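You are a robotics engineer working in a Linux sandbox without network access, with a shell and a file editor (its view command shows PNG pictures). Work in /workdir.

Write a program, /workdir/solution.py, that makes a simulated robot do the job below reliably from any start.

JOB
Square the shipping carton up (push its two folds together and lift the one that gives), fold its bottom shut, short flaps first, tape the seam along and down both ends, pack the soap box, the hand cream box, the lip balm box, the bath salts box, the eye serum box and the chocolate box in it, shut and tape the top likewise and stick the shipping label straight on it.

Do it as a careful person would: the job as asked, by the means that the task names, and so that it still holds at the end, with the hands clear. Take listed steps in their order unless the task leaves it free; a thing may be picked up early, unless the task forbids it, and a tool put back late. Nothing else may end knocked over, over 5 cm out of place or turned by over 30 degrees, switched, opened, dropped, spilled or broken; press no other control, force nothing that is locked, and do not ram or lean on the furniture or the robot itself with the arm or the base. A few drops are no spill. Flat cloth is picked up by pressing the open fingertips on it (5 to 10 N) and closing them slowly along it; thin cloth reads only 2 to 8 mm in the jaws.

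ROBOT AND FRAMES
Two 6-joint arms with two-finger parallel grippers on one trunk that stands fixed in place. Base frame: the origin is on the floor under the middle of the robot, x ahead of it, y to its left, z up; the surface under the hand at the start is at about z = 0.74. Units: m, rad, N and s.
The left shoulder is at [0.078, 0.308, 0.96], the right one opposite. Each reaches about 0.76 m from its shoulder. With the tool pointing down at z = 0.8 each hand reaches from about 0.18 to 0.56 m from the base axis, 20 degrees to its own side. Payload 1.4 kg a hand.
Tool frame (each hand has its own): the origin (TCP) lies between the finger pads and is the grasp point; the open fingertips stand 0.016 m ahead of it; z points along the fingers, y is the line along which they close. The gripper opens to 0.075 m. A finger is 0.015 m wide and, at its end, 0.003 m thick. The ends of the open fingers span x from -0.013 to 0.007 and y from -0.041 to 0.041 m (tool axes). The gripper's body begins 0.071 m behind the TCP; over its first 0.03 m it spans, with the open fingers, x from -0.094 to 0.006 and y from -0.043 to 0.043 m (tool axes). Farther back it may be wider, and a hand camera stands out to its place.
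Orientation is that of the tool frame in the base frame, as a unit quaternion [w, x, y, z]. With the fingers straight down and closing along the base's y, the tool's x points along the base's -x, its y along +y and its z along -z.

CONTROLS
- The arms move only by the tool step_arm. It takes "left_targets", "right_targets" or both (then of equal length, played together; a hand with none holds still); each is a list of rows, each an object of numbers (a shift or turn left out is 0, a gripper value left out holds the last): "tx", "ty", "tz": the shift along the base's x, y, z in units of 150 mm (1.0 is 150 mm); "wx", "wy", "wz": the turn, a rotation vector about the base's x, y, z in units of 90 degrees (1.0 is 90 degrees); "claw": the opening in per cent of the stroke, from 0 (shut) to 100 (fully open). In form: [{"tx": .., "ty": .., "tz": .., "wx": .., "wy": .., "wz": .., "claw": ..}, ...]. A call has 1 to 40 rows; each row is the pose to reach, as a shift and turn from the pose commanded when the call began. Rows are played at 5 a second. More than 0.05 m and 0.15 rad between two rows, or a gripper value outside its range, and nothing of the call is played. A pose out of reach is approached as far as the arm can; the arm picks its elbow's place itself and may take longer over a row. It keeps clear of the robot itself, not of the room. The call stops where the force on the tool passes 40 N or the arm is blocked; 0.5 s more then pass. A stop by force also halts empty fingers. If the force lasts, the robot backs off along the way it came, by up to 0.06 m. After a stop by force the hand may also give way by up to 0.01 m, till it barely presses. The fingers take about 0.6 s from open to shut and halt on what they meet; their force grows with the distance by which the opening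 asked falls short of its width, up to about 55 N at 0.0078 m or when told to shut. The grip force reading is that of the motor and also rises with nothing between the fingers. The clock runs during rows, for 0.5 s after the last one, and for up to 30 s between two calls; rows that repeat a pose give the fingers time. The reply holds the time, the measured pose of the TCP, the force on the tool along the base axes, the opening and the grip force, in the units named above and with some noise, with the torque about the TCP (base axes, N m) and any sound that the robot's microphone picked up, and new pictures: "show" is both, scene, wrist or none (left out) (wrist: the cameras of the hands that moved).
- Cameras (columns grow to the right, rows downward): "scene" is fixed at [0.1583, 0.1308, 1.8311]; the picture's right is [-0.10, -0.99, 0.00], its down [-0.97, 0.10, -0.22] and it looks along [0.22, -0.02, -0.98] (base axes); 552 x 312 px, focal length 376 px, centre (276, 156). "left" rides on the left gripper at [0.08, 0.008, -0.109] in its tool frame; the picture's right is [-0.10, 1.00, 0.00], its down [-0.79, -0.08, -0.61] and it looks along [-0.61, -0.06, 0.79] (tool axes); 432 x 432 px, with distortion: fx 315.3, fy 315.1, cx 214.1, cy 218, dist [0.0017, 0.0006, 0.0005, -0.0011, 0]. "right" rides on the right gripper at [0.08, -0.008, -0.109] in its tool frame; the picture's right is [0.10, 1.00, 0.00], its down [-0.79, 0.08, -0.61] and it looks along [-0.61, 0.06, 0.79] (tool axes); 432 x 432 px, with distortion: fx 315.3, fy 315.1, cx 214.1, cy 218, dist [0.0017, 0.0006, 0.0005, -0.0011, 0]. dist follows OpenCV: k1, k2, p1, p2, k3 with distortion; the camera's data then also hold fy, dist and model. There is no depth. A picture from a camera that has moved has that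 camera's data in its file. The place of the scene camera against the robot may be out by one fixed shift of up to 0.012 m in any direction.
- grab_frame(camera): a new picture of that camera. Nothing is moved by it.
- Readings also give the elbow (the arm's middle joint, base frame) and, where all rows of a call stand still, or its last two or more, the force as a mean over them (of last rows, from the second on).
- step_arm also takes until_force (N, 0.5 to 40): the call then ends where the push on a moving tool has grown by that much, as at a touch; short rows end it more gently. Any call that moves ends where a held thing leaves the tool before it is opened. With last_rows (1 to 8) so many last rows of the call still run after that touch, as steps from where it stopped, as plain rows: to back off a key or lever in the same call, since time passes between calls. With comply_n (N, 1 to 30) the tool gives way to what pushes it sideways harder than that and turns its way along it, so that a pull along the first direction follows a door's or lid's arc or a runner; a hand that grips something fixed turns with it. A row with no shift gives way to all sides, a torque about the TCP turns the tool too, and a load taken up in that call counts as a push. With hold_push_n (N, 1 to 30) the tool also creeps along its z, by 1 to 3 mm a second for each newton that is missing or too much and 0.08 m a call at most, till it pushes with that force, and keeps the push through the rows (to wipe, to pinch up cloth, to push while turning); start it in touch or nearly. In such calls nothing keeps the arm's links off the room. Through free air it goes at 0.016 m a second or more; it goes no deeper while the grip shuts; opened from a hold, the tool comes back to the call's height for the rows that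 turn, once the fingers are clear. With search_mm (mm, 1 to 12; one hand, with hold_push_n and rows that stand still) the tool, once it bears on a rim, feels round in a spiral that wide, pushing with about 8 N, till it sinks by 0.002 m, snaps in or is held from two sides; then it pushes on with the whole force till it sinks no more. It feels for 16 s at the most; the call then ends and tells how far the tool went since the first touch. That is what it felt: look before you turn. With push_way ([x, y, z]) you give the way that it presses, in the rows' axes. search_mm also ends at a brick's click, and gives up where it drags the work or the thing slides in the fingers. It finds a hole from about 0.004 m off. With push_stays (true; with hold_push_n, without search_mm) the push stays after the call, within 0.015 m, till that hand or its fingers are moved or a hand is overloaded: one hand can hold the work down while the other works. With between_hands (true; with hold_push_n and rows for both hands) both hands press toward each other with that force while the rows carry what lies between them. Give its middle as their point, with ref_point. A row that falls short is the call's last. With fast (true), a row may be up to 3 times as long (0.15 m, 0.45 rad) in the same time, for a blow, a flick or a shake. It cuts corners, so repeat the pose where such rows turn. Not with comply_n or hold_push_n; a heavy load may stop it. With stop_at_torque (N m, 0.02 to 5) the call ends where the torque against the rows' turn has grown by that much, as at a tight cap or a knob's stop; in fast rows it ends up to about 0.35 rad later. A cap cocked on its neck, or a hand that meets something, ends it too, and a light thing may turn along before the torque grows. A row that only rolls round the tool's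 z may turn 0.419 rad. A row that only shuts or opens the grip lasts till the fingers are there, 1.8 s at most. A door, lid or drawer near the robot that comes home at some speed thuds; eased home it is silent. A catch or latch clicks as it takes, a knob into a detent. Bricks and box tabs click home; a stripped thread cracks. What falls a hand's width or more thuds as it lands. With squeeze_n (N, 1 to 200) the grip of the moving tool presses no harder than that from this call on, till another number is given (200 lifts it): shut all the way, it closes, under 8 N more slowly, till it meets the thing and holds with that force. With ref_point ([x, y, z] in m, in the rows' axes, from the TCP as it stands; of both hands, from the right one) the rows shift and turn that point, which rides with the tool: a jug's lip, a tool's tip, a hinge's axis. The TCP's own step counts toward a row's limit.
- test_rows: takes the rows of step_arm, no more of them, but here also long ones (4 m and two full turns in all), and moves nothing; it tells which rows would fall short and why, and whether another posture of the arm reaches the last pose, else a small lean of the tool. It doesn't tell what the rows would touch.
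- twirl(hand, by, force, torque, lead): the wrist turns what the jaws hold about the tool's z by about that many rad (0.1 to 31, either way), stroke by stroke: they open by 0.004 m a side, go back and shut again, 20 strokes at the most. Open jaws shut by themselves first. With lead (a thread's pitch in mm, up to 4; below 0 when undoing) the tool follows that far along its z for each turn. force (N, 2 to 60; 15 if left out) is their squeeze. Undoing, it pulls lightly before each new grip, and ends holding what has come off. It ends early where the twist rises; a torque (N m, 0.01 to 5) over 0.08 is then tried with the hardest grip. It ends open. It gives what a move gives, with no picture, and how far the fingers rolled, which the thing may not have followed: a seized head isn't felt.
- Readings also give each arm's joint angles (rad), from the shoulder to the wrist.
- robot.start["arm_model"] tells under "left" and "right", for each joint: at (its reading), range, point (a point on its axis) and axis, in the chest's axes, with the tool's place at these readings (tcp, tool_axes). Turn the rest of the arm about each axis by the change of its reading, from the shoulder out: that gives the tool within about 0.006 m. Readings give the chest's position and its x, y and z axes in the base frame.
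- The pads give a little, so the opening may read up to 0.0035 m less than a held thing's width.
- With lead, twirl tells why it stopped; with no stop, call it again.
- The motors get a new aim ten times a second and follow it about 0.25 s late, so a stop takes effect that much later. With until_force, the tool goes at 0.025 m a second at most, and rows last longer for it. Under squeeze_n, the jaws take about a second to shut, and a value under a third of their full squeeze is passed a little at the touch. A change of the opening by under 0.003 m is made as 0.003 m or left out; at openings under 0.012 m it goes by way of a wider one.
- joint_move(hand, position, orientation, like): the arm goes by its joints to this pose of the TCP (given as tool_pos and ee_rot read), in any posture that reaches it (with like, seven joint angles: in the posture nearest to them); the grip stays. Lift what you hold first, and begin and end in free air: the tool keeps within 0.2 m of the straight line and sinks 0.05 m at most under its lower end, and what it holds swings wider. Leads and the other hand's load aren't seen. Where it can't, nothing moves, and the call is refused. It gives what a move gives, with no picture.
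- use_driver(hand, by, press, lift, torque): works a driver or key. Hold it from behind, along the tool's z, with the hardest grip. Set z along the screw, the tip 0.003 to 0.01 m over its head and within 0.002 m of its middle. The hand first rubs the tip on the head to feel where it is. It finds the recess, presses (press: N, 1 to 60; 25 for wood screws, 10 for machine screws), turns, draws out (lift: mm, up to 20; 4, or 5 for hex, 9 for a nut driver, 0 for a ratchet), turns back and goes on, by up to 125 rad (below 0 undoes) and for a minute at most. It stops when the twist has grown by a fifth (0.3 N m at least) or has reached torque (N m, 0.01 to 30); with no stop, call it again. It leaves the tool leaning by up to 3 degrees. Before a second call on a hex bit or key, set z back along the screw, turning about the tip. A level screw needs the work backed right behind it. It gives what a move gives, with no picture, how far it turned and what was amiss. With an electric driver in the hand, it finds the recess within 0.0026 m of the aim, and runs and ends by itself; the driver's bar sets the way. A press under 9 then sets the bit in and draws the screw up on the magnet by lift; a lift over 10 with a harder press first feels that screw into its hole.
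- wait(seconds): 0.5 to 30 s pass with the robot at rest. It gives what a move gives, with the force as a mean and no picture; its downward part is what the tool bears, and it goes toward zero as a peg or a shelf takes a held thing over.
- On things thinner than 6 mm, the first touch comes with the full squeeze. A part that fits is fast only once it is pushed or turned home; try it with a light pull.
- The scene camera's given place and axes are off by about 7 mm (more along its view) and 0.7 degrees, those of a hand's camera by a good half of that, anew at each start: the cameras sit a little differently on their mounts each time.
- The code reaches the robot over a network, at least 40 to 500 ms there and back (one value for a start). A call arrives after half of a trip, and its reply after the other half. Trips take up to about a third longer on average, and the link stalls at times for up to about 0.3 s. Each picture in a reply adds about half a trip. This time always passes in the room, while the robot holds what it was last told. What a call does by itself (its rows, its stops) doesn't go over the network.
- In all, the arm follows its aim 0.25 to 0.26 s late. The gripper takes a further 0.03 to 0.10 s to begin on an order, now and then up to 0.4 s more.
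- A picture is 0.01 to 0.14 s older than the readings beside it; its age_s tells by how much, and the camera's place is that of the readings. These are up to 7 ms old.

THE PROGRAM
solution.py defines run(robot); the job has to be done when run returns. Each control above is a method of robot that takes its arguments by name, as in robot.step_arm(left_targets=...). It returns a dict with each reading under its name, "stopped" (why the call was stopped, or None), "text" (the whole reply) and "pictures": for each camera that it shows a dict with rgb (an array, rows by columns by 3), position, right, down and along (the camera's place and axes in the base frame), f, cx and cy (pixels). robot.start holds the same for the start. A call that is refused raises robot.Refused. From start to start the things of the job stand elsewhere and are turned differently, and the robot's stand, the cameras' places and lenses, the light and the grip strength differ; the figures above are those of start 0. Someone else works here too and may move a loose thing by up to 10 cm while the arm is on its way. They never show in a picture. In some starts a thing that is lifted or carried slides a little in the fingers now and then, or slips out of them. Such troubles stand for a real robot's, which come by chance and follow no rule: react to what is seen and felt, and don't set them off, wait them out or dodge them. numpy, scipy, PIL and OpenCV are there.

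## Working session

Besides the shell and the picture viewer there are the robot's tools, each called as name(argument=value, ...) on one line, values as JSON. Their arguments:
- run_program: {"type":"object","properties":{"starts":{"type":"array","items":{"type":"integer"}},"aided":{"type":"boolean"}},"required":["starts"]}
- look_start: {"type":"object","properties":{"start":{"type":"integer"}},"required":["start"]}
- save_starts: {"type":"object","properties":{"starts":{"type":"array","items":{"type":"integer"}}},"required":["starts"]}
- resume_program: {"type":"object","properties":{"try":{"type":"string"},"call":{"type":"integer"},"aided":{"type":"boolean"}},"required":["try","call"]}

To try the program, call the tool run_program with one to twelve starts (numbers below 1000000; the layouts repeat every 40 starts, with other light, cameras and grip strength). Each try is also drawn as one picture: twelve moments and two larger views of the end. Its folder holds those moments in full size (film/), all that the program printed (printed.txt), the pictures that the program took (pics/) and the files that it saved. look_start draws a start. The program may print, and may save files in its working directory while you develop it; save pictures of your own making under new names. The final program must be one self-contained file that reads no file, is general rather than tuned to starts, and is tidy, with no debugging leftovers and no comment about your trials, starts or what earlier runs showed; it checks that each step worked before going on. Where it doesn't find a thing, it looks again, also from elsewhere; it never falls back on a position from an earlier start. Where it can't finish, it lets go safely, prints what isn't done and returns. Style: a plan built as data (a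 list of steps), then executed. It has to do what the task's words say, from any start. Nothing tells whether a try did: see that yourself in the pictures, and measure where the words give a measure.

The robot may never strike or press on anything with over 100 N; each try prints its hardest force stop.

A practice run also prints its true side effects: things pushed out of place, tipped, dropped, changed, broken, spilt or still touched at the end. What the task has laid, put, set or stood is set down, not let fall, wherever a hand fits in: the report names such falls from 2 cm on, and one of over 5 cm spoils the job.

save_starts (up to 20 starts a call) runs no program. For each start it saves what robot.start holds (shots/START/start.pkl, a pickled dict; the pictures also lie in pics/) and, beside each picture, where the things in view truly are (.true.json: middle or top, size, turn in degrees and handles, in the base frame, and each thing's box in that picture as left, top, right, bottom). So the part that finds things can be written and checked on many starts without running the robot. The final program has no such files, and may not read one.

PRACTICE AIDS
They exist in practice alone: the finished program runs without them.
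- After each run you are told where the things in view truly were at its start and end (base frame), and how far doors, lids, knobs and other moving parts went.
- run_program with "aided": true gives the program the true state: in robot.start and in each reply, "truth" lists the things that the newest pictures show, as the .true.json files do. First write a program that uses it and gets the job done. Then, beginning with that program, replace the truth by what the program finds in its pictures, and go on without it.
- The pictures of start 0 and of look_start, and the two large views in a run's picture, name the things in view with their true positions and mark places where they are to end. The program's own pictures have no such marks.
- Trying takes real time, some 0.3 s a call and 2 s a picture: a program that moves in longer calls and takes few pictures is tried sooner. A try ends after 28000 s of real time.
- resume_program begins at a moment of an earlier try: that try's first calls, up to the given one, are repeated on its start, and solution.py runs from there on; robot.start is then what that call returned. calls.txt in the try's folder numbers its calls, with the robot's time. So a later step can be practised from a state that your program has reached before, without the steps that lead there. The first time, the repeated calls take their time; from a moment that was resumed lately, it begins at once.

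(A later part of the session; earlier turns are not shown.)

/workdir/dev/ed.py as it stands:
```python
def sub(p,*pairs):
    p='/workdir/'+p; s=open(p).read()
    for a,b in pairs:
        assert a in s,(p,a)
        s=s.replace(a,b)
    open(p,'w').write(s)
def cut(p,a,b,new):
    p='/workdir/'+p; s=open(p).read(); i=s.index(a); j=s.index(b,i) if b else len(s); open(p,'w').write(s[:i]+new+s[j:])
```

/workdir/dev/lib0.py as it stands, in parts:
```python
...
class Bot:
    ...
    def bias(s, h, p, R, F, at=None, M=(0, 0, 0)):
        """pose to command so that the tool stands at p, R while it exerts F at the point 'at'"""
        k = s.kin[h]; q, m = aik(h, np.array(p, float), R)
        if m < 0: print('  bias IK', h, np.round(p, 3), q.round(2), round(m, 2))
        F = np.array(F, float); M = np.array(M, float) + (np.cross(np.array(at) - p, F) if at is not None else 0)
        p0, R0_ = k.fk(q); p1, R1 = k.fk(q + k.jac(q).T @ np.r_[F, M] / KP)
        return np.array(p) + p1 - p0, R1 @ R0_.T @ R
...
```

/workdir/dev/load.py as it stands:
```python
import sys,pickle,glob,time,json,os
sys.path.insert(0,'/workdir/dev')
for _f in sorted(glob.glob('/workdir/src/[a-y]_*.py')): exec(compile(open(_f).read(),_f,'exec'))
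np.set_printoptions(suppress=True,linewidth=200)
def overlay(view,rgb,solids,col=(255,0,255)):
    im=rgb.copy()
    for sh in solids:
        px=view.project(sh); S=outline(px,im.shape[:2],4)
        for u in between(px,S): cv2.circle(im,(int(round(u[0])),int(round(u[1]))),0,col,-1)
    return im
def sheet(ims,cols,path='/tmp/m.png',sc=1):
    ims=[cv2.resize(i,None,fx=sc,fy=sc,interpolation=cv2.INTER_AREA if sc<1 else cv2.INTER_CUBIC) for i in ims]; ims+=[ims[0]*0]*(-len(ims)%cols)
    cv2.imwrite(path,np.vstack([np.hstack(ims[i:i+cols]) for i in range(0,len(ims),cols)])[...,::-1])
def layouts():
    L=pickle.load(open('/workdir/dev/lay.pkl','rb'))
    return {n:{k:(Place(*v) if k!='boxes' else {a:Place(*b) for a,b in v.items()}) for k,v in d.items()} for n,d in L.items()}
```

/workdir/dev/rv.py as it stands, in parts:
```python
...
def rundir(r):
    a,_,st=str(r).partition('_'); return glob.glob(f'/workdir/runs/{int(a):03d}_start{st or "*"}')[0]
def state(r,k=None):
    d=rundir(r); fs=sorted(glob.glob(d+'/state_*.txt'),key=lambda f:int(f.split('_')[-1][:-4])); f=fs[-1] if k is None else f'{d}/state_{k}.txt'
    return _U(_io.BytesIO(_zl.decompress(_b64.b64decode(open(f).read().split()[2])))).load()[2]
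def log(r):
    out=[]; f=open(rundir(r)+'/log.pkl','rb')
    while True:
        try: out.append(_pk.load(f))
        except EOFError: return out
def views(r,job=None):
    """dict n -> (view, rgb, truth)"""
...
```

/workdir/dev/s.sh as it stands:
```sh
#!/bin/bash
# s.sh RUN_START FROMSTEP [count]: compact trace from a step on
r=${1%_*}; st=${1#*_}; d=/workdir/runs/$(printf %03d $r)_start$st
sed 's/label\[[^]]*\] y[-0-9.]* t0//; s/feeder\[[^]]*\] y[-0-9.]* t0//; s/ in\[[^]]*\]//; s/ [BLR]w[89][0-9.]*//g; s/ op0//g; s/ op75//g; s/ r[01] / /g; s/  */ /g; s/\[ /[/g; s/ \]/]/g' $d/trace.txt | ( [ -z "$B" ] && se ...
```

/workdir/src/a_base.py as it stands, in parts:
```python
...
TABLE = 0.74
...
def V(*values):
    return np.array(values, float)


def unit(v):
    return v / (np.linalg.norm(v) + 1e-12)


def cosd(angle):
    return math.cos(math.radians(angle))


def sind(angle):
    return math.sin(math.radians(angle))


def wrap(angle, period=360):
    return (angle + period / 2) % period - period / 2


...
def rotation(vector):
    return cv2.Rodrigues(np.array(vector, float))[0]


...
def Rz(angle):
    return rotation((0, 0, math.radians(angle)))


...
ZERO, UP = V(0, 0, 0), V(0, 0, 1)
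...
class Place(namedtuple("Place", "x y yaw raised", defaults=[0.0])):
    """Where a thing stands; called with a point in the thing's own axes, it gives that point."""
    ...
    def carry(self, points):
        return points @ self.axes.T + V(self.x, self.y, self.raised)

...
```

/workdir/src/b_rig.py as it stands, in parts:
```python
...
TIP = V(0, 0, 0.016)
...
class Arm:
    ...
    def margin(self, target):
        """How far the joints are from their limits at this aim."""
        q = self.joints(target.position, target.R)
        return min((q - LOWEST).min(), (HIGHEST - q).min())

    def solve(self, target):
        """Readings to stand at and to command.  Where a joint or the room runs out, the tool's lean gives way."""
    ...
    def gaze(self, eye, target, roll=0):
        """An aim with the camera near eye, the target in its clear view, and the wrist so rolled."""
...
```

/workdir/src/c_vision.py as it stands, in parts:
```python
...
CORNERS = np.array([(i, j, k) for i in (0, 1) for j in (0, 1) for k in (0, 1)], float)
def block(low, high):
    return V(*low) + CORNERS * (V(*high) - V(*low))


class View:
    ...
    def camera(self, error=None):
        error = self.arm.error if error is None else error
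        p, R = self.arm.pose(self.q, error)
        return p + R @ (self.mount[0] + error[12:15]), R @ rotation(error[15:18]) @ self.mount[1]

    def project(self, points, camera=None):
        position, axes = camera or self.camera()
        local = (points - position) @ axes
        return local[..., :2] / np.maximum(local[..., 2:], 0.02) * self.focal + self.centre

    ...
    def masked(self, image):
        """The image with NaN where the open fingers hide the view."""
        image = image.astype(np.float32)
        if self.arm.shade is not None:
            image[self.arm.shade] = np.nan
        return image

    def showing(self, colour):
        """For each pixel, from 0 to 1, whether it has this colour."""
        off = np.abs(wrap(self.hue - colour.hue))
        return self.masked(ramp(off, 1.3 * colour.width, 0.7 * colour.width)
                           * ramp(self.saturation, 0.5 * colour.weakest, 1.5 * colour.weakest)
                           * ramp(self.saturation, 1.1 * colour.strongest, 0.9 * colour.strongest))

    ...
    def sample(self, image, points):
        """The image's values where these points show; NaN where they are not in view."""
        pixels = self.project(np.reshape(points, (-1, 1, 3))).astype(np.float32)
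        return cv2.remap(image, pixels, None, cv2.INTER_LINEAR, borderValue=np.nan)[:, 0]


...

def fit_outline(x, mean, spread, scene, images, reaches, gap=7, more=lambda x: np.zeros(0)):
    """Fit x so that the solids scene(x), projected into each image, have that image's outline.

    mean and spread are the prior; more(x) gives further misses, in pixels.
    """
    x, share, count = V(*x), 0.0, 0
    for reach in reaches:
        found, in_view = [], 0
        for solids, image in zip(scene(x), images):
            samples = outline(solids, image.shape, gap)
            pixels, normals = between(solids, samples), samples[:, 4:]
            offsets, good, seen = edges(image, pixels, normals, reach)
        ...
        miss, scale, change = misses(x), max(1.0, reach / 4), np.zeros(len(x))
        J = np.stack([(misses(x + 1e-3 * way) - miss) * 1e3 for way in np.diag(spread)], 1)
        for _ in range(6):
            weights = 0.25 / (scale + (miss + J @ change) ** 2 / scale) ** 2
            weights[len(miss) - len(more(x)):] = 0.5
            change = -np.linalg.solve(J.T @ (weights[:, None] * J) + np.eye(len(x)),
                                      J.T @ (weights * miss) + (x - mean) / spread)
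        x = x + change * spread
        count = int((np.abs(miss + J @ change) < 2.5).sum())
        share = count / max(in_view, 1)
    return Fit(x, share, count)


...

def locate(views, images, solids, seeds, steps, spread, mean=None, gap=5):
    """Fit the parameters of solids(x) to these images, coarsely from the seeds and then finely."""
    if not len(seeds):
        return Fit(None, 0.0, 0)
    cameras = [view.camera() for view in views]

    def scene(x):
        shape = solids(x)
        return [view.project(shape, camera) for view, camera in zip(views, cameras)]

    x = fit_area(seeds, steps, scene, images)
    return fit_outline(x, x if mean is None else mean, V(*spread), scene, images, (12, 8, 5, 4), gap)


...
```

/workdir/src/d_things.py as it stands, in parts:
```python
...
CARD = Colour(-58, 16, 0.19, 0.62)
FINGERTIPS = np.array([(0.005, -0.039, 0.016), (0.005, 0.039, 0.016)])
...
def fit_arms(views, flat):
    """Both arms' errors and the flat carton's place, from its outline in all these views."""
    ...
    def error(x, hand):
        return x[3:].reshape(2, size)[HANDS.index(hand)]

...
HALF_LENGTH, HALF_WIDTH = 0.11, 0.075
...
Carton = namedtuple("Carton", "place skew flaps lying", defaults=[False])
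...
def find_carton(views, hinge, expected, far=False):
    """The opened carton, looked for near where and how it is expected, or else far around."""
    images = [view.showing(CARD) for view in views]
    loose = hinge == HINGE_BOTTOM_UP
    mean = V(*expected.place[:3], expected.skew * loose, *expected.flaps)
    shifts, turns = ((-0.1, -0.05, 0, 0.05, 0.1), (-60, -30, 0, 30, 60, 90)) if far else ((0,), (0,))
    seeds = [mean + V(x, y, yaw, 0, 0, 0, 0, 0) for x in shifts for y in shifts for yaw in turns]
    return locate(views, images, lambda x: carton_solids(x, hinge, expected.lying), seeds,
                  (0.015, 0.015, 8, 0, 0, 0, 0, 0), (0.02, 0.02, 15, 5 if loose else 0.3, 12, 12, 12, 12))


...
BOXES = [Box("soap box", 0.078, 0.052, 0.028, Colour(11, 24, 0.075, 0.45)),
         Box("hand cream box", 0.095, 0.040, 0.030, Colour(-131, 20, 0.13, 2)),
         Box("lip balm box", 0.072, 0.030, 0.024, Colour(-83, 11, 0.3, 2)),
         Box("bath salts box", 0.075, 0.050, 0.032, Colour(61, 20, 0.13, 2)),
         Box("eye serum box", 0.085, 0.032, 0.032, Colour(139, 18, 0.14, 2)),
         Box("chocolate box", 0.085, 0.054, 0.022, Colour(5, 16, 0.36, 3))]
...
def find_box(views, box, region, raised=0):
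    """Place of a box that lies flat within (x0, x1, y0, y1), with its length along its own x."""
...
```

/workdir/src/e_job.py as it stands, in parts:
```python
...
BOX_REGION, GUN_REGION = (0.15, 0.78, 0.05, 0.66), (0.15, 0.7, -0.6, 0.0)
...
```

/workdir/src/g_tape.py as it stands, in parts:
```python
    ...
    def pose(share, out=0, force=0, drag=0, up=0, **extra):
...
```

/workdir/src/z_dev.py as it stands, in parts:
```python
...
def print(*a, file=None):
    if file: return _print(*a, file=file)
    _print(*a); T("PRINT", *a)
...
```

resume_program(try="093_start42", call=86, aided=true)

```text
start 42: the program ran to its end; ended at 233 s after 21 calls; force stops 0; side effects: none; picture: runs/095_start42/film.png
truly, at the start (base frame, m): shipping carton middle [0.391, 0.053, 0.742], turned -116.0 degrees; soap box middle [0.265, 0.262, 0.754], turned -66.0 degrees; shipping carton inside top [0.353, 0.072, 0.818], turned -116.0 degrees; hand cream box middle [0.277, 0.342, 0.755], turned -94.0 degrees; lip balm box middle [0.39, 0.243, 0.752], turned -76.0 degrees; bath salts box middle [0.397, 0.382, 0.756], turned -80.0 degrees; eye serum box middle [0.554, 0.254, 0.756], turned -100.0 degrees; chocolate box middle [0.511, 0.329, 0.751], turned -78.0 degrees; shipping label middle [0.423, -0.462, 0.815], turned -96.0 degrees; shipping carton back bottom flap middle [0.248, -0.044, 0.751], turned to 0.0 degrees (shut 90.0, open 0.0); shipping carton back wall middle [0.326, -0.082, 0.751], turned to 178.0 degrees (shut 90.0, open 0.0); shipping carton front bottom flap middle [0.313, 0.091, 0.742], turned to 0.0 degrees (shut 90.0, open 0.0); shipping carton left bottom flap middle [0.332, 0.121, 0.748], turned to 0.0 degrees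 (shut 90.0, open 0.0); shipping carton left wall middle [0.406, 0.085, 0.748], turned to 2.0 degrees (shut 90.0, open 0.0); shipping carton back top flap middle [0.403, -0.119, 0.751], turned to 0.0 degrees (shut 90.0, open 0.0); shipping carton front top flap middle [0.468, 0.016, 0.742], turned to 0.0 degrees (shut 90.0, open 0.0)
truly, at the end (base frame, m): shipping carton middle [0.329, 0.01, 0.864], turned -65.0 degrees; soap box middle [0.265, 0.262, 0.754], turned -66.0 degrees; shipping carton inside top [0.399, 0.043, 0.906], turned -65.0 degrees; hand cream box middle [0.277, 0.342, 0.755], turned -94.0 degrees; lip balm box middle [0.352, 0.456, 0.752], turned -90.0 degrees; bath salts box middle [0.397, 0.382, 0.756], turned -80.0 degrees; eye serum box middle [0.554, 0.254, 0.756], turned -100.0 degrees; chocolate box middle [0.511, 0.329, 0.751], turned -78.0 degrees; shipping label middle [0.423, -0.462, 0.815], turned -96.0 degrees; shipping carton front bottom flap middle [0.356, 0.023, 0.936], turned to 51.0 degrees (shut 90.0, open 0.0); shipping carton left bottom flap middle [0.368, 0.113, 0.909], turned to 88.7 degrees (shut 90.0, open 0.0); shipping carton back bottom flap middle [0.439, 0.068, 0.936], turned to 51.8 degrees (shut 90.0, open 0.0); shipping carton left wall middle [0.351, 0.147, 0.864], turned to 92.2 degrees (shut 90.0, open 0.0); shipping carton right bottom flap middle [0.427, -0.022, 0.909], turned to 88.7 degrees (shut 90.0, open 0.0); shipping carton right wall middle [0.445, -0.056, 0.864], turned to 92.2 degrees (shut 90.0, open 0.0); shipping carton back wall middle [0.466, 0.08, 0.864], turned to 87.8 degrees (shut 90.0, open 0.0)
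truly, parts that move: shipping carton back bottom flap turns from 90 (shut) to 0 (open) degrees: 0 at the start, -21.3 to 90.3 on the way, 51.8 at the end; shipping carton back wall turns from 90 (shut) to 0 (open) degrees: 178 at the start, 45 to 178 on the way, 87.8 at the end; shipping carton front bottom flap turns from 90 (shut) to 0 (open) degrees: 0 at the start, -0.4 to 90.3 on the way, 51 at the end; shipping carton left bottom flap turns from 90 (shut) to 0 (open) degrees: 0 at the start, 0 to 140.2 on the way, 88.7 at the end; shipping carton left wall turns from 90 (shut) to 0 (open) degrees: 2 at the start, 2 to 135 on the way, 92.2 at the end; shipping carton back top flap turns from 90 (shut) to 0 (open) degrees: 0 at the start, 0 to 0.1 on the way, 0.1 at the end; shipping carton front top flap turns from 90 (shut) to 0 (open) degrees: 0 at the start, 0 to 1.8 on the way, 1.3 at the end; shipping carton left top flap turns from 90 (shut) to 0 (open) degrees: 0 at the start, 0 to 0 on the way, 0 at the end
ok 107 233
```

```bash
cd /workdir; cat > dev/w.sh <<'E'
#!/bin/bash
# w.sh RUN_START [skip] [count]: moves joined with the truth that follows them
r=${1%_*}; st=${1#*_}; d=/workdir/runs/$(printf %03d $r)_start$st
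sed 's/label\[[^]]*\] y[-0-9.]* t0//; s/ in\[[^]]*\]//; s/ [BLR]w[89][0-9.]*//g; s/ op0//g; s/ op75//g; s/ r[01] / /g; s/  */ /g; s/\[ /[/g; s/ \]/]/g; s/ t90//' $d/trace.txt | ( [ -z "$B" ] && sed 's/ [FLRB]b[-0-9.]*//g' || sed 's/ [FLRB]t[-0-9.]*//g' ) | grep -v "^ fit" | awk '/ scene t=/{ $1="";$2="";$3=""; printf " ||%s", $0; next} {printf "\n%s", $0}' | sed 's/  */ /g' | cut -c1-${W:-210} | tail -n +${2:-1} | head -${3:-40}
E
chmod +x dev/w.sh; B=1 dev/w.sh 95_42 3 22
```

```text
[87] t=190 | l [0.48 0.227 1.014] e[-1 -0 1] F[-3 -1 -1] | r [0.355 -0.151 1.018] e[1 1 -0] F[0 0 1] 
[88] t=194 | l [0.476 0.054 0.96] e[-1 2 -1] F[8 1 2] | r [0.369 0.025 0.961] e[2 -1 0] F[-8 -2 4] 
[89] t=195 | l [0.476 0.054 0.96] e[-2 2 -1] F[7 2 3] | r [0.379 0.028 0.954] e[3 -0 -0] F[-5 0 4] 
[90] t=198 | l [0.486 0.054 0.964] e[4 2 1] F[-1 1 -1] | r [0.386 0.031 0.916] e[-5 -0 -2] F[-1 -0 10] 
[92] t=205 | l [0.491 0.055 0.965] e[4 2 2] F[-1 0 -0] | r [0.386 0.033 0.941] e[-0 3 -0] F[2 1 1] 
[93] t=206 | l [0.514 0.06 0.964] e[-1 0 1] F[-3 -0 -2] | r [0.358 0.023 0.969] e[3 0 -1] F[1 1 0] 
[94] t=211 | l [0.498 0.046 0.989] e[2 1 -1] F[1 -1 0] | r [0.335 0.018 0.891] e[-1 -0 -0] F[-1 -1 0] 
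[95] t=215 | l [0.452 0.038 0.921] e[14 6 3] r4 F[2 1 10] | r [0.331 0.018 0.888] e[-6 -1 -3] F[-2 -1 -2] 
[97] t=222 | l [0.45 0.03 0.929] e[13 -2 11] r3 F[2 -0 2] | r [0.331 0.017 0.888] e[-6 -1 -3] r2 F[-3 -1 0] || C[0.332, 0.01, 0.864] y-65 Bb74.2 Fb51 Lb89.3 Rb88.7
[99] t=223 | l [0.451 0.034 0.944] e[6 0 4] F[3 -1 1] | r [0.323 0.015 0.891] e[1 -0 -0] F[2 0 -0] || C[0.329, 0.01, 0.864] y-65 Bb55.8 Fb51 Lb88.8 Rb88.7
[101] t=225 | l [0.455 0.039 0.975] e[-2 3 -1] F[-1 1 -0] | r [0.317 0.013 0.918] e[-0 -1 -3] F[1 0 -1] || C[0.329, 0.01, 0.864] y-65 Bb51.8 Fb51 Lb88.7 Rb88.7
[103] t=227 | l [0.466 0.157 1.023] e[-0 -2 -4] F[2 -1 0] | r [0.31 0.01 0.988] e[2 -2 -3] F[1 0 -0] || C[0.329, 0.01, 0.864] y-65 Bb51.8 Fb51 Lb88.7 Rb88.7
[105] t=233 | l [0.273 0.155 1.103] e[1 1 -3] F[0 1 -1] | r [0.269 -0.082 1.101] e[1 0 -1] F[0 -2 -3] 
[106] left t=233 C[0.329, 0.01, 0.864] y-65 Bb51.8 Fb51 Lb88.7 Rb88.7
[107] right t=233 C[0.329, 0.01, 0.864] y-65 Bb51.8 Fb51 Lb88.7 Rb88.7
PRINT ok 107 233
```

```bash
cd /workdir; for r in 93_40 93_47 93_61 93_70; do echo $r; B=1 dev/s.sh $r 5 40 | awk '/==== 7/{exit}1' | grep -E "left t|op.*F\[.* 1[0-9]\]|F\[[-0-9]* [-0-9]* 1[0-9]\]|PRINT" | sed 's/gun[^t]*t0//' | cut -c1-140; done; grep -h "^\[.*left t" runs/09[0-2]_start13/trace.txt | head -0
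```

```text
93_40
[63] left t=187 C[0.339, 0.081, 0.864] y-76 t90 Bb-4.8 Fb0.1 Lb84.3 Rb84.2
[68] t=203 | l [0.48 0.116 0.965] e[1 1 2] F[-2 1 0] | r [0.381 0.09 0.913] e[-8 -1 -5] r2 F[-3 -2 10] 
[73] t=222 | l [0.425 0.101 0.914] e[-10 8 -4] r3 F[-4 4 13] | r [0.337 0.078 0.894] e[2 1 3] F[0 2 -0] 
[78] left t=239 C[0.344, 0.079, 0.864] y-65 t90 Bb52.5 Fb52.1 Lb87.7 Rb87.7
93_47
[78] left t=188 C[0.338, 0.024, 0.864] y-76 t90 Bb-5.6 Fb-0 Lb84.5 Rb83.5
[86] t=207 | l [0.483 0.058 0.964] e[3 2 1] F[-1 1 -1] | r [0.384 0.03 0.916] e[-5 -3 -2] F[-3 -2 11] 
[91] t=224 | l [0.425 0.045 0.913] e[-11 10 -5] r3 F[-4 3 14] | r [0.336 0.019 0.891] e[1 -1 0] F[2 2 0] 
[96] left t=241 C[0.343, 0.019, 0.864] y-66 t90 Bb52.4 Fb52.1 Lb87.2 Rb87.1
93_61
[80] left t=188 C[0.335, 0.021, 0.864] y-76 t90 Bb-5.1 Fb0.1 Lb84.2 Rb83.8
[88] t=207 | l [0.481 0.054 0.964] e[3 2 1] F[-1 1 -1] | r [0.381 0.029 0.915] e[-7 -0 -2] r2 F[-1 -1 12] 
[93] t=224 | l [0.426 0.039 0.914] e[-7 9 -4] r2 F[-3 2 13] | r [0.335 0.015 0.893] e[2 1 2] F[-1 -1 0] 
[98] left t=240 C[0.341, 0.017, 0.864] y-65 t90 Bb52.4 Fb52.1 Lb87.2 Rb87.2
93_70
[51] left t=146 C[0.335, 0.086, 0.864] y-76 t90 Bb-6.9 Fb-1.5 Lb82.8 Rb84
[61] t=176 | l [0.425 0.106 0.913] e[-9 8 -5] r3 F[-2 2 14] | r [0.337 0.084 0.894] e[4 0 3] F[1 0 1] 
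[66] left t=192 C[0.346, 0.081, 0.864] y-63 t90 Bb52.4 Fb52 Lb88.7 Rb88.7
```

```bash
cd /workdir; cat > /tmp/a.py <<'E'
exec(open('/workdir/dev/rv.py').read())
job=state('93_40'); vs=views('93_40',job)
import copy
def fake(hand,eye,target,roll=0):
    v=copy.copy(next(v for v in vs.values() if v.arm.name==hand)); arm=v.arm
    t=arm.gaze(eye,target,roll); v.q=arm.solve(t)[0]; return v,t
def cover(v,pts,r):
    ok=np.ones(len(pts),bool); im=v.masked(np.ones((432,432)))
    for d in ((r,0),(-r,0),(0,r),(0,-r)): ok&=~np.isnan(v.sample(im,pts+V(*d,0)))
    return ok
for hand,z,r,xs,ys,S in (('left',0.76,0.035,np.arange(0.2,0.71,0.025),np.arange(0.62,0.1,-0.04),[(0.42,0.38,0.17),(0.26,0.36,0.06),(0.57,0.36,0.22),(0.36,0.54,0.15),(0.4,0.2,0.15),(0.55,0.54,0.22),(0.26,0.2,0.05)]),
                         ('right',0.8,0.06,np.arange(0.2,0.66,0.025),np.arange(0,-0.6,-0.04),[(0.42,-0.38,0.17),(0.26,-0.36,0.06),(0.57,-0.36,0.22),(0.36,-0.54,0.15),(0.4,-0.2,0.15),(0.55,-0.54,0.22),(0.26,-0.2,0.05)])):
    pts=np.array([(x,y,z) for y in ys for x in xs]); first=np.full(len(pts),'.')
    for k,(x,y,back) in enumerate(S):
        tg=V(x,y,TABLE); v,t=fake(hand,tg+V(-back,0,0.4),tg); c=cover(v,pts,r); first[c&(first=='.')]=str(k)
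        print(k,'tcp',t.position.round(2),'cam',v.camera()[0].round(2),round(v.arm.margin(t),2))
    for y,row in zip(ys,first.reshape(len(ys),-1)): print(f'{y:5.2f}',''.join(row))
E
python3 /tmp/a.py
```

```text
0 tcp [0.34 0.39 1.04] cam [0.25 0.38 1.14] 0.0
1 tcp [0.25 0.38 1.  ] cam [0.2  0.36 1.12] -0.0
2 tcp [0.44 0.37 1.04] cam [0.35 0.36 1.13] 0.0
3 tcp [0.29 0.53 1.02] cam [0.21 0.53 1.13] 0.0
4 tcp [0.32 0.17 1.02] cam [0.25 0.2  1.13] 0.0
5 tcp [0.42 0.52 1.04] cam [0.33 0.53 1.13] 0.0
6 tcp [0.26 0.2  1.  ] cam [0.21 0.21 1.12] 0.0
 0.62 ...3333300.5533223333
 0.58 ...333000033322223000
 0.54 1...30000111211100000
 0.50 1...00000101110000000
 0.46 11..00000010000000000
 0.42 111110000000000000000
 0.38 111110000000000000000
 0.34 111111000000000022222
 0.30 611111100000002222222
 0.26 661111100000000122222
 0.22 666611110000000002222
 0.18 664441110000000000000
 0.14 644444444000000000000
0 tcp [ 0.34 -0.39  1.04] cam [ 0.25 -0.38  1.14] 0.04
1 tcp [ 0.25 -0.38  1.01] cam [ 0.2  -0.36  1.13] 0.0
2 tcp [ 0.45 -0.36  1.04] cam [ 0.35 -0.36  1.14] 0.0
3 tcp [ 0.29 -0.54  1.02] cam [ 0.21 -0.53  1.13] 0.0
4 tcp [ 0.32 -0.17  1.03] cam [ 0.25 -0.2   1.14] 0.0
5 tcp [ 0.42 -0.52  1.04] cam [ 0.32 -0.53  1.13] 0.0
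6 tcp [ 0.26 -0.18  1.  ] cam [ 0.21 -0.21  1.13] 0.0
 0.00 .6......4....44444.
-0.04 6...4..4.6.44444444
-0.08 6664444666444444444
-0.12 666444464444444....
-0.16 666644444444..22222
-0.20 .666144440000000000
-0.24 ..61111140000002225
-0.28 ..11111100000022222
-0.32 .111166000000222222
-0.36 .111110000000002222
-0.40 111.110000000000002
-0.44 111..00001100000000
-0.48 1.1.000000112000000
-0.52 1...300331332220000
-0.56 ....333033333322300
```

```bash
cd /workdir; python3 - <<'E'
exec(open('/workdir/dev/ed.py').read())
sub('src/c_vision.py',
('def fit_outline(x, mean, spread, scene, images, reaches, gap=7, more=lambda x: np.zeros(0)):','def fit_outline(x, mean, spread, scene, images, reaches, gap=7, slack=2.5, more=lambda x: np.zeros(0)):'),
('mean and spread are the prior; more(x) gives further misses, in pixels.','mean and spread are the prior; more(x) gives further misses, in pixels; misses within slack count as hits.'),
('< 2.5).sum())','< slack).sum())'),
('def locate(views, images, solids, seeds, steps, spread, mean=None, gap=5):','def locate(views, images, solids, seeds, steps, spread, gap=5, slack=2.5):'),
('return fit_outline(x, x if mean is None else mean, V(*spread), scene, images, (12, 8, 5, 4), gap)','return fit_outline(x, x, V(*spread), scene, images, (12, 8, 5, round(slack + 1.5)), gap, slack)'))
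sub('src/d_things.py',
('(0.02, 0.02, 15, 5 if loose else 0.3, 12, 12, 12, 12))','(0.02, 0.02, 15, 5 if loose else 0.3, 12, 12, 12, 12), slack=4.5)'))
E
cat > /tmp/b.py <<'E'
exec(open('/workdir/dev/rv.py').read())
def truth(v):
    T={t['name']:t for t in v.truth}; c=T['shipping carton']; yaw=wrap(c['yaw']+90,180); ins=T.get('shipping carton inside'); return ins['top'][:2] if ins else None,yaw
for r,ns,hinge,fl in (('93_42',(54,55),0.911,(0,0,0,0)),('93_42',(82,83),0.911,(85,85,0,0)),('93_42',(103,104),0.911,(85,85,10,50)),('93_70',(66,67),0.911,(85,85,50,50)),('93_40',(78,79),0.911,(85,85,50,50)),('93_61',(136,),0.911,(90,90,90,90)),('93_40',(305,306),0.838,(70,82,0,0))):
    job=state(r); vs=views(r,job); V2=[vs[n] for n in ns]; xy,yaw=truth(V2[0]); xy=xy or (0.41,0.05)
    out=[]
    for g in (fl,(0,0,0,0),(85,85,0,0),(85,85,50,50),(85,85,0,50),(20,85,0,0),(90,)*4):
        f=find_carton(V2,hinge,Carton(Place(xy[0]+0.008,xy[1]-0.006,yaw+3),0,g)); out.append(f)
    print(r,ns,xy,yaw,out[0].x.round(3)[:3],out[0].x[3:].round(0),' '.join(f'{f.share:.2f}' for f in out))
E
python3 /tmp/b.py
```

```text
93_42 (54, 55) [0.415, 0.034] 15.0 [ 0.421  0.029 15.154] [-2. -2.  0. -2. -2.] 0.79 0.79 0.66 0.39 0.67 0.69 0.39
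93_42 (82, 83) [0.412, 0.034] 14.0 [ 0.418  0.029 14.647] [-2. 80. 85. -6. -1.] 0.79 0.58 0.79 0.45 0.75 0.78 0.55
93_42 (103, 104) [0.382, 0.032] 28.0 [ 0.385  0.029 28.508] [-1. 85. 86. 19. 48.] 0.81 0.42 0.44 0.64 0.63 0.45 0.57
93_70 (66, 67) [0.415, 0.116] 27.0 [ 0.416  0.114 27.304] [-0. 83. 85. 49. 52.] 0.96 0.51 0.53 0.96 0.70 0.55 0.70
93_40 (78, 79) [0.414, 0.111] 25.0 [ 0.413  0.111 24.14 ] [ 5. 83. 86. 51. 55.] 0.82 0.48 0.50 0.82 0.68 0.53 0.51
93_61 (136,) [0.414, 0.035] 45.0 [ 0.414  0.035 44.99 ] [ 2. 90. 91. 93. 95.] 0.95 0.35 0.69 0.82 0.78 0.75 0.95
93_40 (305, 306) [0.407, 0.087] 11.0 [ 0.409  0.087 11.089] [ 0. 70. 83.  1.  0.] 0.89 0.77 0.89 0.46 0.81 0.84 0.53
```

```bash
cd /workdir; cat > /tmp/b.py <<'E'
exec(open('/workdir/dev/rv.py').read())
def truth(v):
    T={t['name']:t for t in v.truth or []}; c=T.get('shipping carton'); ins=T.get('shipping carton inside')
    if not c or not ins or c['tilt']<80: return None
    hinge=0.911 if c['centre'][2]>0.85 else 0.838; k='bottom' if hinge>0.9 else 'top'
    g=lambda n,d: T.get(f'shipping carton {n} {k} flap',{}).get('now',d)
    yaw=wrap(c['yaw']+90,180); flip=c['centre'][0]>ins['top'][0]
    s=g('left',g('right',85)); l=(g('back',g('front',0)),g('front',g('back',0)))
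    return Place(*ins['top'][:2],yaw),hinge,(s,s)+(l[::-1] if flip else l)
for r in ('93_42','93_47','93_40','93_70','93_61'):
    job=state(r); vs=views(r,job); rows={'left':[],'right':[]}
    for n,v in vs.items():
        t=truth(v)
        if not t or v.camera()[0][2]<t[1]+0.2 or abs(v.camera()[0][1]-t[0].y)>0.3: continue
        f=find_carton([v],t[1],Carton(t[0],0,t[2]))
        if f.share>0.7 and f.count>70 and len(rows[v.arm.name])<9: rows[v.arm.name].append(f"{(f.x[0]-t[0].x)*1e3:.0f},{(f.x[1]-t[0].y)*1e3:.0f},{f.x[2]-t[0].yaw:.0f}"+('T' if t[1]<0.9 else ''))
    for h in rows: print(r,h[0],'  '.join(rows[h]))
E
python3 /tmp/b.py
```

```text
93_42 l 7,-6,-0  2,-6,-1  6,-5,-0  1,-7,-1  9,-4,0  6,-5,0  1,-5,1  3,-3,1  1,-2,0
93_42 r 8,4,-0  10,1,2  9,4,-0  9,3,0  10,3,-0  8,4,1  8,3,1  8,5,1  5,9,-0
93_47 l 3,-5,0  3,-4,0  0,-1,-0
93_47 r 5,-1,-0  5,-1,0  4,3,-0
93_40 l 3,-1,0  1,-2,1  -1,-2,-1  1,-1,0  -3,2,-0  -1,-1,1  -3,1,3  -0,-1,1  -1,-5,-1
93_40 r 4,5,0  3,4,0  3,7,-0  4,4,0  3,7,1T  3,4,1T  2,7,-0T  4,3,-0T  5,3,-0T
93_70 l 4,-5,0  3,-3,-0  -0,-2,-0  0,2,1
93_70 r 5,1,0  4,2,-1  4,0,1
93_61 l 3,-5,-0  3,-5,0  -1,-1,-0  1,-1,0  -0,-2,0  1,-1,0  1,-2,-1  1,-2,0  -1,-1,2
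93_61 r 3,-1,-0  4,-2,0  1,2,0
```

```bash
cd /workdir; cat > /tmp/b2.py <<'E'
exec(open('/tmp/b.py').read().split("for r in (")[0])
data=[]
for r in ('93_42','93_47','93_40','93_70','93_61'):
    job=state(r); vs=views(r,job); seen=set()
    for n,v in vs.items():
        t=truth(v)
        if not t or v.camera()[0][2]<t[1]+0.2 or abs(v.camera()[0][1]-t[0].y)>0.3: continue
        key=(v.arm.name,t[1],tuple(np.round(np.array(t[2])/30)),round(t[0].yaw/20),round(v.camera()[0][2]/0.04))
        if key in seen: continue
        seen.add(key); data.append((r,v,t))
print(len(data))
_cs=carton_solids
def fitx(v,t):
    im=[v.showing(CARD)]; cam=v.camera()
    # pose at truth; free: hinge height, flap length, half width/length growth, flaps
    def scene(x):
        global FLAP,HALF_WIDTH,HALF_LENGTH
        FLAP=0.075+x[1]; 
        s=_cs(V(*t[0][:3],x[3],*x[4:]),t[1]); s=s.copy(); s[...,2]=np.where(s[...,2]>0.745,s[...,2]+x[0],s[...,2]); FLAP=0.075
        return [v.project(s,cam)]
    m=V(0,0,0,0,*t[2])
    return fit_outline(m,m,V(0.006,0.006,0.001,3,3,3,2,2),scene,im,(12,8,5,5),5,2.5)
import collections; G=collections.defaultdict(list)
for r,v,t in data:
    f=fitx(v,t)
    if f.count>60: G[(t[1],round(t[2][0]/45),round(max(t[2][2:])/45))].append((f.x[0]*1e3,f.x[1]*1e3,f.share))
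for k,a in sorted(G.items()): a=np.array(a); print(k,len(a),a.mean(0).round(2),a.std(0).round(1))
E
python3 /tmp/b2.py
```

```text
62
(0.838, -1, 0) 4 [-0.62  0.18  0.88] [0.4 1.9 0.1]
(0.838, 0, 0) 4 [-0.8  -0.25  0.73] [1.3 1.4 0.1]
(0.838, 2, 0) 2 [ 1.98 -2.47  0.8 ] [2.1 0.1 0.1]
(0.911, 0, 0) 11 [0.62 0.83 0.66] [1.1 1.2 0.1]
(0.911, 2, 0) 12 [1.57 0.08 0.68] [2.3 3.1 0.1]
(0.911, 2, 1) 11 [-0.1   1.09  0.82] [3.4 1.6 0.1]
(0.911, 2, 2) 17 [-0.47  0.    0.82] [2.  0.  0.1]
```

```bash
cd /workdir; cat > /tmp/b3.py <<'E'
exec(open('/tmp/b2.py').read().split("_cs=")[0])
P0=dict(ew=0.002,ef=0.002,el=0.002,fl=0.075,fs=0.075,dh=0.0,hw=0.075,hl=0.11,low=0.004,th=0.0035)
def solids(x,hinge,P):
    along, across = V(0, 1, 0), Rz(x[3]) @ V(1, 0, 0); HL,HW,th=P['hl'],P['hw'],P['th']
    sides = ((HL * along, across, HW, P['low'],P['fs']), (-HL * along, -across, HW, P['low'],P['fs']),(HW * across, -along, HL, 0,P['fl']), (-HW * across, along, HL, 0,P['fl']))
    u, v, w = (CORNERS * V(2, th, 1) - V(1, th / 2, 0)).T[:, :, None]; out_=[]; foot=0.816 if hinge>0.9 else TABLE
    for (middle, way, half, lower,L), lean in zip(sides, x[4:]):
        out = V(-way[1], way[0], 0); base=middle+0.00175*out; pivot = base + (hinge+P['dh'] - lower) * UP
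        out_.append(pivot + u * (half + P['ew']) * way + v * out + w * (foot - pivot[2]) * UP)
        if hinge>0.9: out_.append(base+foot*UP + u * (half - P['el']) * way + v * out + w * (TABLE-foot) * UP)
        rise, face = cosd(lean) * UP - sind(lean) * out, cosd(lean) * out + sind(lean) * UP
        out_.append(pivot + u * (half - P['ef']) * way + v * face + w * L * rise)
    if hinge <0.9: out_.append(block((-HW, -HL, TABLE), (HW, HL, TABLE + th)))
    return Place(*x[:3]).carry(np.array(out_))
D=[(v,t,[v.showing(CARD)],v.camera()) for r,v,t in data[::2]]
def ev(P,show=False):
    S=[];B=[]
    for v,t,im,cam in D:
        m=V(*t[0][:3],0,*t[2])
        f=fit_outline(m,m,V(0.004,0.004,1.5,3 if t[1]>0.9 else 0.3,3,3,2,2),lambda x:[v.project(solids(x,t[1],P),cam)],im,(10,5,4),6,1.5)
        S.append(f.share); d=t[0]()[:2]-cam[0][:2]; B.append((f.x[:2]-t[0][:2])@unit(d)*1e3)
    if show: print('bias',np.mean(B).round(1),np.std(B).round(1))
    return np.mean(S)
P=dict(P0); best=ev(P,1); print(best)
for it,st in enumerate((0.002,0.001)):
    for k in P:
        for sg in (1,-1):
            moved=False
            while True:
                Q=dict(P); Q[k]+=sg*st; e=ev(Q)
                if e>best+0.002: P,best,moved=Q,e,True
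                else: break
            if moved: break
    print(round(best,3),{k:round(v,4) for k,v in P.items()},flush=True); ev(P,1)
E
timeout 560 python3 /tmp/b3.py
```

```text
62
bias 2.9 2.3
0.8007074892115826
0.834 {'ew': 0.0, 'ef': 0.006, 'el': 0.002, 'fl': 0.073, 'fs': 0.075, 'dh': 0.0, 'hw': 0.075, 'hl': 0.11, 'low': 0.004, 'th': 0.0035}
bias 3.3 2.4
0.844 {'ew': 0.0, 'ef': 0.006, 'el': 0.001, 'fl': 0.073, 'fs': 0.075, 'dh': -0.001, 'hw': 0.075, 'hl': 0.11, 'low': 0.004, 'th': 0.0035}
bias 3.7 2.3
```

```bash
cd /workdir; cat > /tmp/b4.py <<'E'
exec(open('/tmp/b3.py').read().split("D=[")[0])
import collections; G=collections.defaultdict(list)
for r,v,t in data:
    im=[v.showing(CARD)]; p,R=v.camera(); d=unit(np.r_[t[0]()[:2]-p[:2],0]); s=np.cross(UP,d); B=np.array([d,s,UP]).T; row=[]
    for sp in ((0.01,)*3+(1e-5,)*3,(1e-5,)*3+(0.03,)*3,(0.01,)*3+(0.03,)*3):
        m=V(*t[0][:3],0,*t[2],*[0]*6)
        f=fit_outline(m,m,V(0.0003,0.0003,0.5,2 if t[1]>0.9 else 0.3,2,2,1,1,*sp),lambda x:[v.project(solids(x[:8],t[1],P0),(p+B@x[8:11],rotation(B@x[11:14])@R))],im,(12,10,5,4),6,1.5)
        row+=[f.share]+list(f.x[8:11]*1e3 if sp[0]>1e-3 else [])+list(np.degrees(f.x[11:14]) if sp[3]>1e-3 else [])
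    G[(t[1],round(max(t[2][2:])/45),v.arm.name[0])].append(row)
for k,a in sorted(G.items()): a=np.array(a); print(k,len(a),'shift',a.mean(0)[:4].round(2),'turn',a.mean(0)[4:8].round(2),'both',a.mean(0)[8:].round(2))
E
timeout 560 python3 /tmp/b4.py
```

```text
62
(0.838, 0, 'l') 6 shift [ 0.91 -4.51  2.24  3.24] turn [ 0.8   0.58 -0.14 -0.29] both [ 0.92 -4.31  2.62  3.36  0.24 -0.02 -0.44]
(0.838, 0, 'r') 4 shift [ 0.86 -6.59 -1.15  0.89] turn [ 0.75  0.29  0.36 -0.14] both [ 0.86 -5.98  1.28  1.71 -0.16  0.13 -0.29]
(0.911, 0, 'l') 12 shift [ 0.77 -6.85  0.31  2.92] turn [ 0.62 -0.28  0.31  0.14] both [ 0.81 -4.87  3.19  3.53 -0.33  0.22 -0.22]
(0.911, 0, 'r') 12 shift [ 0.89 -4.2   3.3   0.03] turn [0.82 0.35 0.34 0.27] both [ 0.89 -3.73  2.82  0.56  0.18  0.1  -0.11]
(0.911, 1, 'l') 6 shift [ 0.92 -3.55  0.45  3.51] turn [ 0.76  0.41 -0.05 -0.4 ] both [ 0.92 -3.71  0.64  3.01  0.26 -0.07 -0.33]
(0.911, 1, 'r') 5 shift [ 0.96 -5.51  0.99  0.1 ] turn [ 0.89  0.22  0.48 -0.07] both [ 0.96 -6.37  1.95 -0.34  0.01 -0.12 -0.21]
(0.911, 2, 'l') 16 shift [ 0.87 -3.29  1.17  2.43] turn [ 0.77  0.38  0.   -0.21] both [ 0.87 -4.76 -0.29  1.07  0.44 -0.27 -0.21]
(0.911, 2, 'r') 1 shift [ 0.91 -4.2  -0.08 -1.  ] turn [ 0.8   0.12  0.44 -0.26] both [ 0.92 -8.01  4.03 -3.86 -0.38 -0.6  -0.33]
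```

```bash
cd /workdir; cat > /tmp/b5.py <<'E'
exec(open('/tmp/b.py').read().split("for r in (")[0])
import re
F0,T0=FLAT.copy(),FINGERTIPS.copy(); R={}
for r in ('93_42','93_47','93_40','93_70'):
    job=state(r); vs=views(r,job); tr=open(rundir(r)+'/trace.txt').read(); n1=int(re.search(r'==== 1.*\n\[(\d+)\]',tr).group(1)); n2=int(re.search(r'==== 2.*\n(?:====.*\n)?\[(\d+)\]',tr).group(1))
    n3=int(re.search(r'==== 3.*\n\[(\d+)\]',tr).group(1)); L={e['n']:e for e in log(r)}
    C=[(v,truth(v)) for n,v in vs.items() if truth(v)]; C=[(v,t) for v,t in C if v.camera()[0][2]>t[1]+0.2 and abs(v.camera()[0][1]-t[0].y)<0.3][:5]
    R[r]=job,[v for n,v in vs.items() if n<n1],[v for n,v in vs.items() if n1<=n<n2 and v.arm.name=='left'],C,L[n3+1]
for sx,sy,ty in ((1,1,0.039),(1.01,1.01,0.039),(1.005,1.012,0.039),(1,1,0.040),(1.008,1.008,0.040)):
    FLAT=F0*V(sx,sy,1); FINGERTIPS=T0.copy(); FINGERTIPS[:,1]=(-ty,ty); rows=[]
    for r,(job,cal,stock,C,touch) in R.items():
        f=fit_arms(cal,state(r,1).flat); bias=[];sh=[]
        for v,t in C:
            g=find_carton([v],t[1],Carton(t[0],0,t[2])); bias.append((g.x[:2]-t[0][:2])@unit(t[0]()[:2]-v.camera()[0][:2])*1e3); sh.append(g.share)
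        T={t['name']:t for v in stock for t in v.truth}; be=[]
        for b in BOXES[1:5]:
            g=find_box(stock,b,BOX_REGION)
            if b.name in T and g.share>0.8: be.append((g.x[:2]-T[b.name]['centre'][:2])*1e3)
        a=job.rig.arms['left']; p,Rr=a.pose(np.delete(touch['left_joint angles'],2))
        rows.append([f.share,f.count,np.mean(bias),np.mean(sh),*np.mean(be,0),(p+Rr@TIP)[2]*1e3-740,*(a.error[12:15]*1e3)])
    print((sx,sy,ty),np.mean(rows,0).round(3),'sd',np.std(rows,0)[2:].round(1),flush=True)
E
timeout 570 python3 /tmp/b5.py
```

```text
(1, 1, 0.039) [   0.995 1392.75     4.496    0.941    0.606    2.635    0.945   -1.792    1.213    1.436] sd [1.5 0.  0.9 0.7 1.6 0.6 2.5 2.1]
(1.01, 1.01, 0.039) [   0.995 1389.25     3.409    0.956    0.747    4.756    2.05    -0.973    1.306   -0.105] sd [1.3 0.  1.1 0.8 1.8 0.8 2.5 2.3]
(1.005, 1.012, 0.039) [   0.987 1379.25     2.732    0.956   -0.058    4.378    1.271   -1.264    1.37     0.303] sd [1.5 0.  1.1 0.8 1.5 0.6 2.5 2.2]
(1, 1, 0.04) [   0.998 1397.       4.084    0.948    0.104    1.571    0.31    -0.789    1.34     0.002] sd [1.8 0.  1.  0.6 1.4 0.5 2.5 1.9]
(1.008, 1.008, 0.04) [   1.    1404.5      3.101    0.957    0.266    3.292    1.141   -0.184    1.41    -1.161] sd [1.4 0.  1.2 0.6 1.6 0.6 2.5 2.1]
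```

```bash
cd /workdir; cat > /tmp/a.py <<'E'
exec(open('/workdir/dev/rv.py').read())
for r in ('93_47','93_40','93_61','93_70'):
    job=state(r); rd={}; out=[]
    for e in log(r):
        rd.update(e)
        g=[t for t in e.get('truth') or [] if t['name']=='blue tape gun']
        if g and 0.016<rd['right_opening']<0.028:
            p,R=job.rig.arms['right'].pose(np.delete(rd['right_joint angles'],2)); d=R.T@(V(*g[0]['centre'])-p)*1e3
            out.append(f"{e['n']}:{d[0]:.0f},{d[1]:.0f},{d[2]:.0f}")
    print(r,' '.join(out[:44]))
print([ (e['n'],[(t['centre'],t['yaw'],t['tilt']) for t in e['truth'] if 'gun' in t['name']],e.get('right_grip_force')) for e in log('93_47')[116:121]])
E
python3 /tmp/a.py
```

```text
93_47 104:-67,19,8 105:-54,15,43 106:-44,17,56 107:-57,16,38 115:55,-17,6 116:55,-17,8 117:55,-16,7 118:60,-14,4
93_40 86:-71,18,9 87:-69,17,12 88:-71,15,12 89:-72,15,-10 97:60,-16,7 98:58,-16,11 99:57,-16,12 100:62,-14,10 101:59,-14,10 102:60,-13,10 103:56,-19,9 104:60,-17,9 105:59,-18,11 106:59,-19,12 107:65,-14,11 108:65,-16,11 109:62,-13,10 110:62,-14,10 111:60,-17,13 112:59,-15,13 113:62,-14,10 114:61,-14,10 115:62,-14,10 116:62,-14,10 117:62,-14,10 118:58,-16,14 119:59,-15,14 120:61,-15,11 121:62,-14,10 122:62,-14,10 123:61,-14,10 124:60,-14,10 125:59,-16,15 126:57,-16,13 127:61,-14,11 128:61,-15,11 129:61,-15,11 130:62,-14,11 131:62,-14,11 132:62,-14,11 133:60,-13,11 134:56,-19,10 135:60,-18,10 136:58,-19,13
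93_61 106:-70,16,8 107:-69,17,10 108:-69,17,11 109:-69,19,10 117:56,-18,7 118:56,-18,9 119:54,-16,9 120:58,-12,5 121:57,-14,7 122:58,-13,8 123:55,-18,6 124:58,-16,7 125:57,-16,6 126:57,-17,6 127:64,-13,7 128:63,-14,6 129:63,-15,6 130:59,-12,6 131:58,-14,5 132:55,-15,9 133:55,-15,8 134:58,-13,5 135:58,-12,5 136:58,-12,5 137:59,-12,6 138:59,-12,6 139:54,-15,11 140:54,-16,7 141:57,-12,11 142:56,-12,10 143:56,-12,10 144:56,-12,10 145:56,-12,10 146:54,-15,14 147:52,-15,12 148:58,-12,11 149:57,-12,11 150:57,-12,11 151:56,-12,11 152:56,-12,11 153:53,-14,16 154:53,-15,13 155:58,-12,11 156:57,-12,11
93_70 74:-72,17,9 75:-71,17,10 76:-72,15,11 77:-73,16,9 85:60,-13,7 86:58,-13,8 87:56,-14,8 88:60,-14,5 89:59,-13,8 90:56,-13,7 91:58,-13,5 92:58,-13,5 93:58,-13,5 94:58,-13,5 95:59,-13,5 96:60,-13,6 97:60,-13,6 98:56,-19,6 99:59,-16,6 100:60,-17,7 101:60,-17,7 102:66,-14,6 103:63,-14,6 104:61,-12,6 105:55,-14,8 106:56,-15,7 107:58,-10,7 108:56,-14,7 109:59,-9,7 110:56,-14,7 111:57,-12,7 112:58,-15,7 113:60,-12,7 114:59,-15,7 115:60,-13,5 116:60,-14,6 117:59,-15,5 118:58,-14,7 119:59,-16,7 120:59,-13,7 121:58,-15,6 122:58,-13,6 123:59,-15,6 124:59,-13,7
[(117, [([0.389, -0.339, 1.025], -87.0, 2)], 57.9), (118, [([0.465, -0.275, 1.089], 106.0, 90)], 58.1), (119, [], 44.0), (120, [], 44.3), (121, [], 44.8)]
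```

```bash
cd /workdir; dev/s.sh 93_40 7 14 6 | cut -c1-150; dev/s.sh 93_47 7 7 7 | cut -c1-150; cat > /tmp/a.py <<'E'
exec(open('/workdir/dev/rv.py').read())
for r,a,b in (('93_40',85,92),('93_47',102,110)):
    print([ (e['n'],*[(*t['centre'],t['yaw'],t['tilt']) for t in e['truth'] if 'gun' in t['name']]) for e in log(r)[a:b]]); j=state(r,8); print(np.round(j.label,3),np.round(j.gun,3))
E
python3 /tmp/a.py
```

```text
[84] t=255 | r [0.358 -0.241 0.768] e[1 0 2] F[-2 0 2] op60 
[85] t=256 | r [0.356 -0.242 0.766] e[1 -0 2] F[-0 0 -0] op60 
[86] t=258 | r [0.356 -0.241 0.766] e[1 0 2] F[-0 0 1] op22 
[87] t=260 | r [0.355 -0.242 0.803] e[-2 -1 -3] F[0 0 -5] op22 
[88] t=263 | r [0.402 -0.165 0.867] e[-2 -2 1] F[-2 -1 -4] op22 
[89] t=266 | r [0.417 -0.167 0.782] e[14 -4 16] r4 F[-0 0 8] op22 
[90] t=268 | r [0.408 -0.163 0.77] e[4 1 4] F[1 0 0] op60 
[91] t=270 | r [0.386 -0.149 0.891] e[-0 0 -3] F[-0 -1 -1] op60 
==== 8 take the tape gun
[92] t=274 | r [0.376 -0.146 0.963] e[-0 -1 0] F[-3 -2 -2] 
[93] right t=274 C[0.344, 0.079, 0.864] y-65 t90 gun[0.481, -0.212, 0.769] y-34.0 t0 Rt-0
[94] t=280 | r [0.402 -0.18 0.893] e[-0 -0 -1] F[1 1 -1] op60 
[95] t=282 | r [0.421 -0.191 0.768] e[0 1 2] r3 F[0 1 1] op60 GIVE3 
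[96] t=284 | r [0.422 -0.191 0.766] e[1 2 2] r3 F[0 0 0] op60 GIVE4 
[103] t=256 | r [0.444 -0.273 0.765] e[-2 -0 1] F[-3 -0 1] op60 
[104] t=257 | r [0.445 -0.272 0.765] e[-1 1 1] F[-1 0 0] op22 
[105] t=259 | r [0.451 -0.271 0.808] e[6 1 2] F[-1 0 -2] op22 
[106] t=262 | r [0.367 -0.274 0.868] e[6 -4 2] r2 F[4 -1 -2] op22 
[107] t=265 | r [0.368 -0.278 0.794] e[7 -8 28] r3 F[-6 0 22] op22 
[108] t=266 | r [0.362 -0.272 0.767] e[1 -2 1] F[0 1 0] op60 
[109] t=268 | r [0.358 -0.25 0.891] e[-1 -2 -3] F[-2 -2 -0] op60 
[(86, (0.428, -0.224, 0.769, -1.0, 0)), (87, (0.425, -0.225, 0.803, -1.0, 1)), (88, (0.467, -0.199, 0.867, -40.0, 1)), (89, (0.478, -0.199, 0.809, -41.0, 20)), (90, (0.481, -0.212, 0.769, -34.0, 0)), (91, (0.481, -0.212, 0.769, -34.0, 0)), (92, (0.481, -0.212, 0.769, -34.0, 0))]
[ 0.45  -0.371  8.     0.   ] [  0.47   -0.196 -40.      0.   ]
[(103, (0.515, -0.273, 0.769, -16.0, 0)), (104, (0.515, -0.273, 0.769, -16.0, 0)), (105, (0.514, -0.275, 0.776, -18.0, 7)), (106, (0.389, -0.327, 0.822, -84.0, 21)), (107, (0.389, -0.34, 0.769, -86.0, 0)), (108, (0.391, -0.34, 0.769, -87.0, 0)), (109, (0.391, -0.34, 0.769, -87.0, 0)), (110, (0.391, -0.34, 0.769, -87.0, 0))]
[ 0.531 -0.461 -4.735  0.   ] [  0.384  -0.341 -86.      0.   ]
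```

```bash
cd /workdir; cat > /tmp/a.py <<'E'
exec(open('/workdir/dev/rv.py').read())
import re
job=state('93_40',15); vs=views('93_40',job); tr=open(rundir('93_40')+'/trace.txt').read(); n=int(re.search(r'==== 14.*\n\[(\d+)\]',tr).group(1))
ns=[k for k in vs if k>n][:2]; ims=[vs[k].rgb[:300] for k in ns]
for k in ns:
    v=vs[k]; ims.append(cv2.applyColorMap(np.uint8(np.clip((v.saturation-0.3)/0.6,0,1)*255),cv2.COLORMAP_JET)[:300,:,::-1])
sheet(ims,4,sc=0.8)
E
python3 /tmp/a.py
```

```text
(no output)
```

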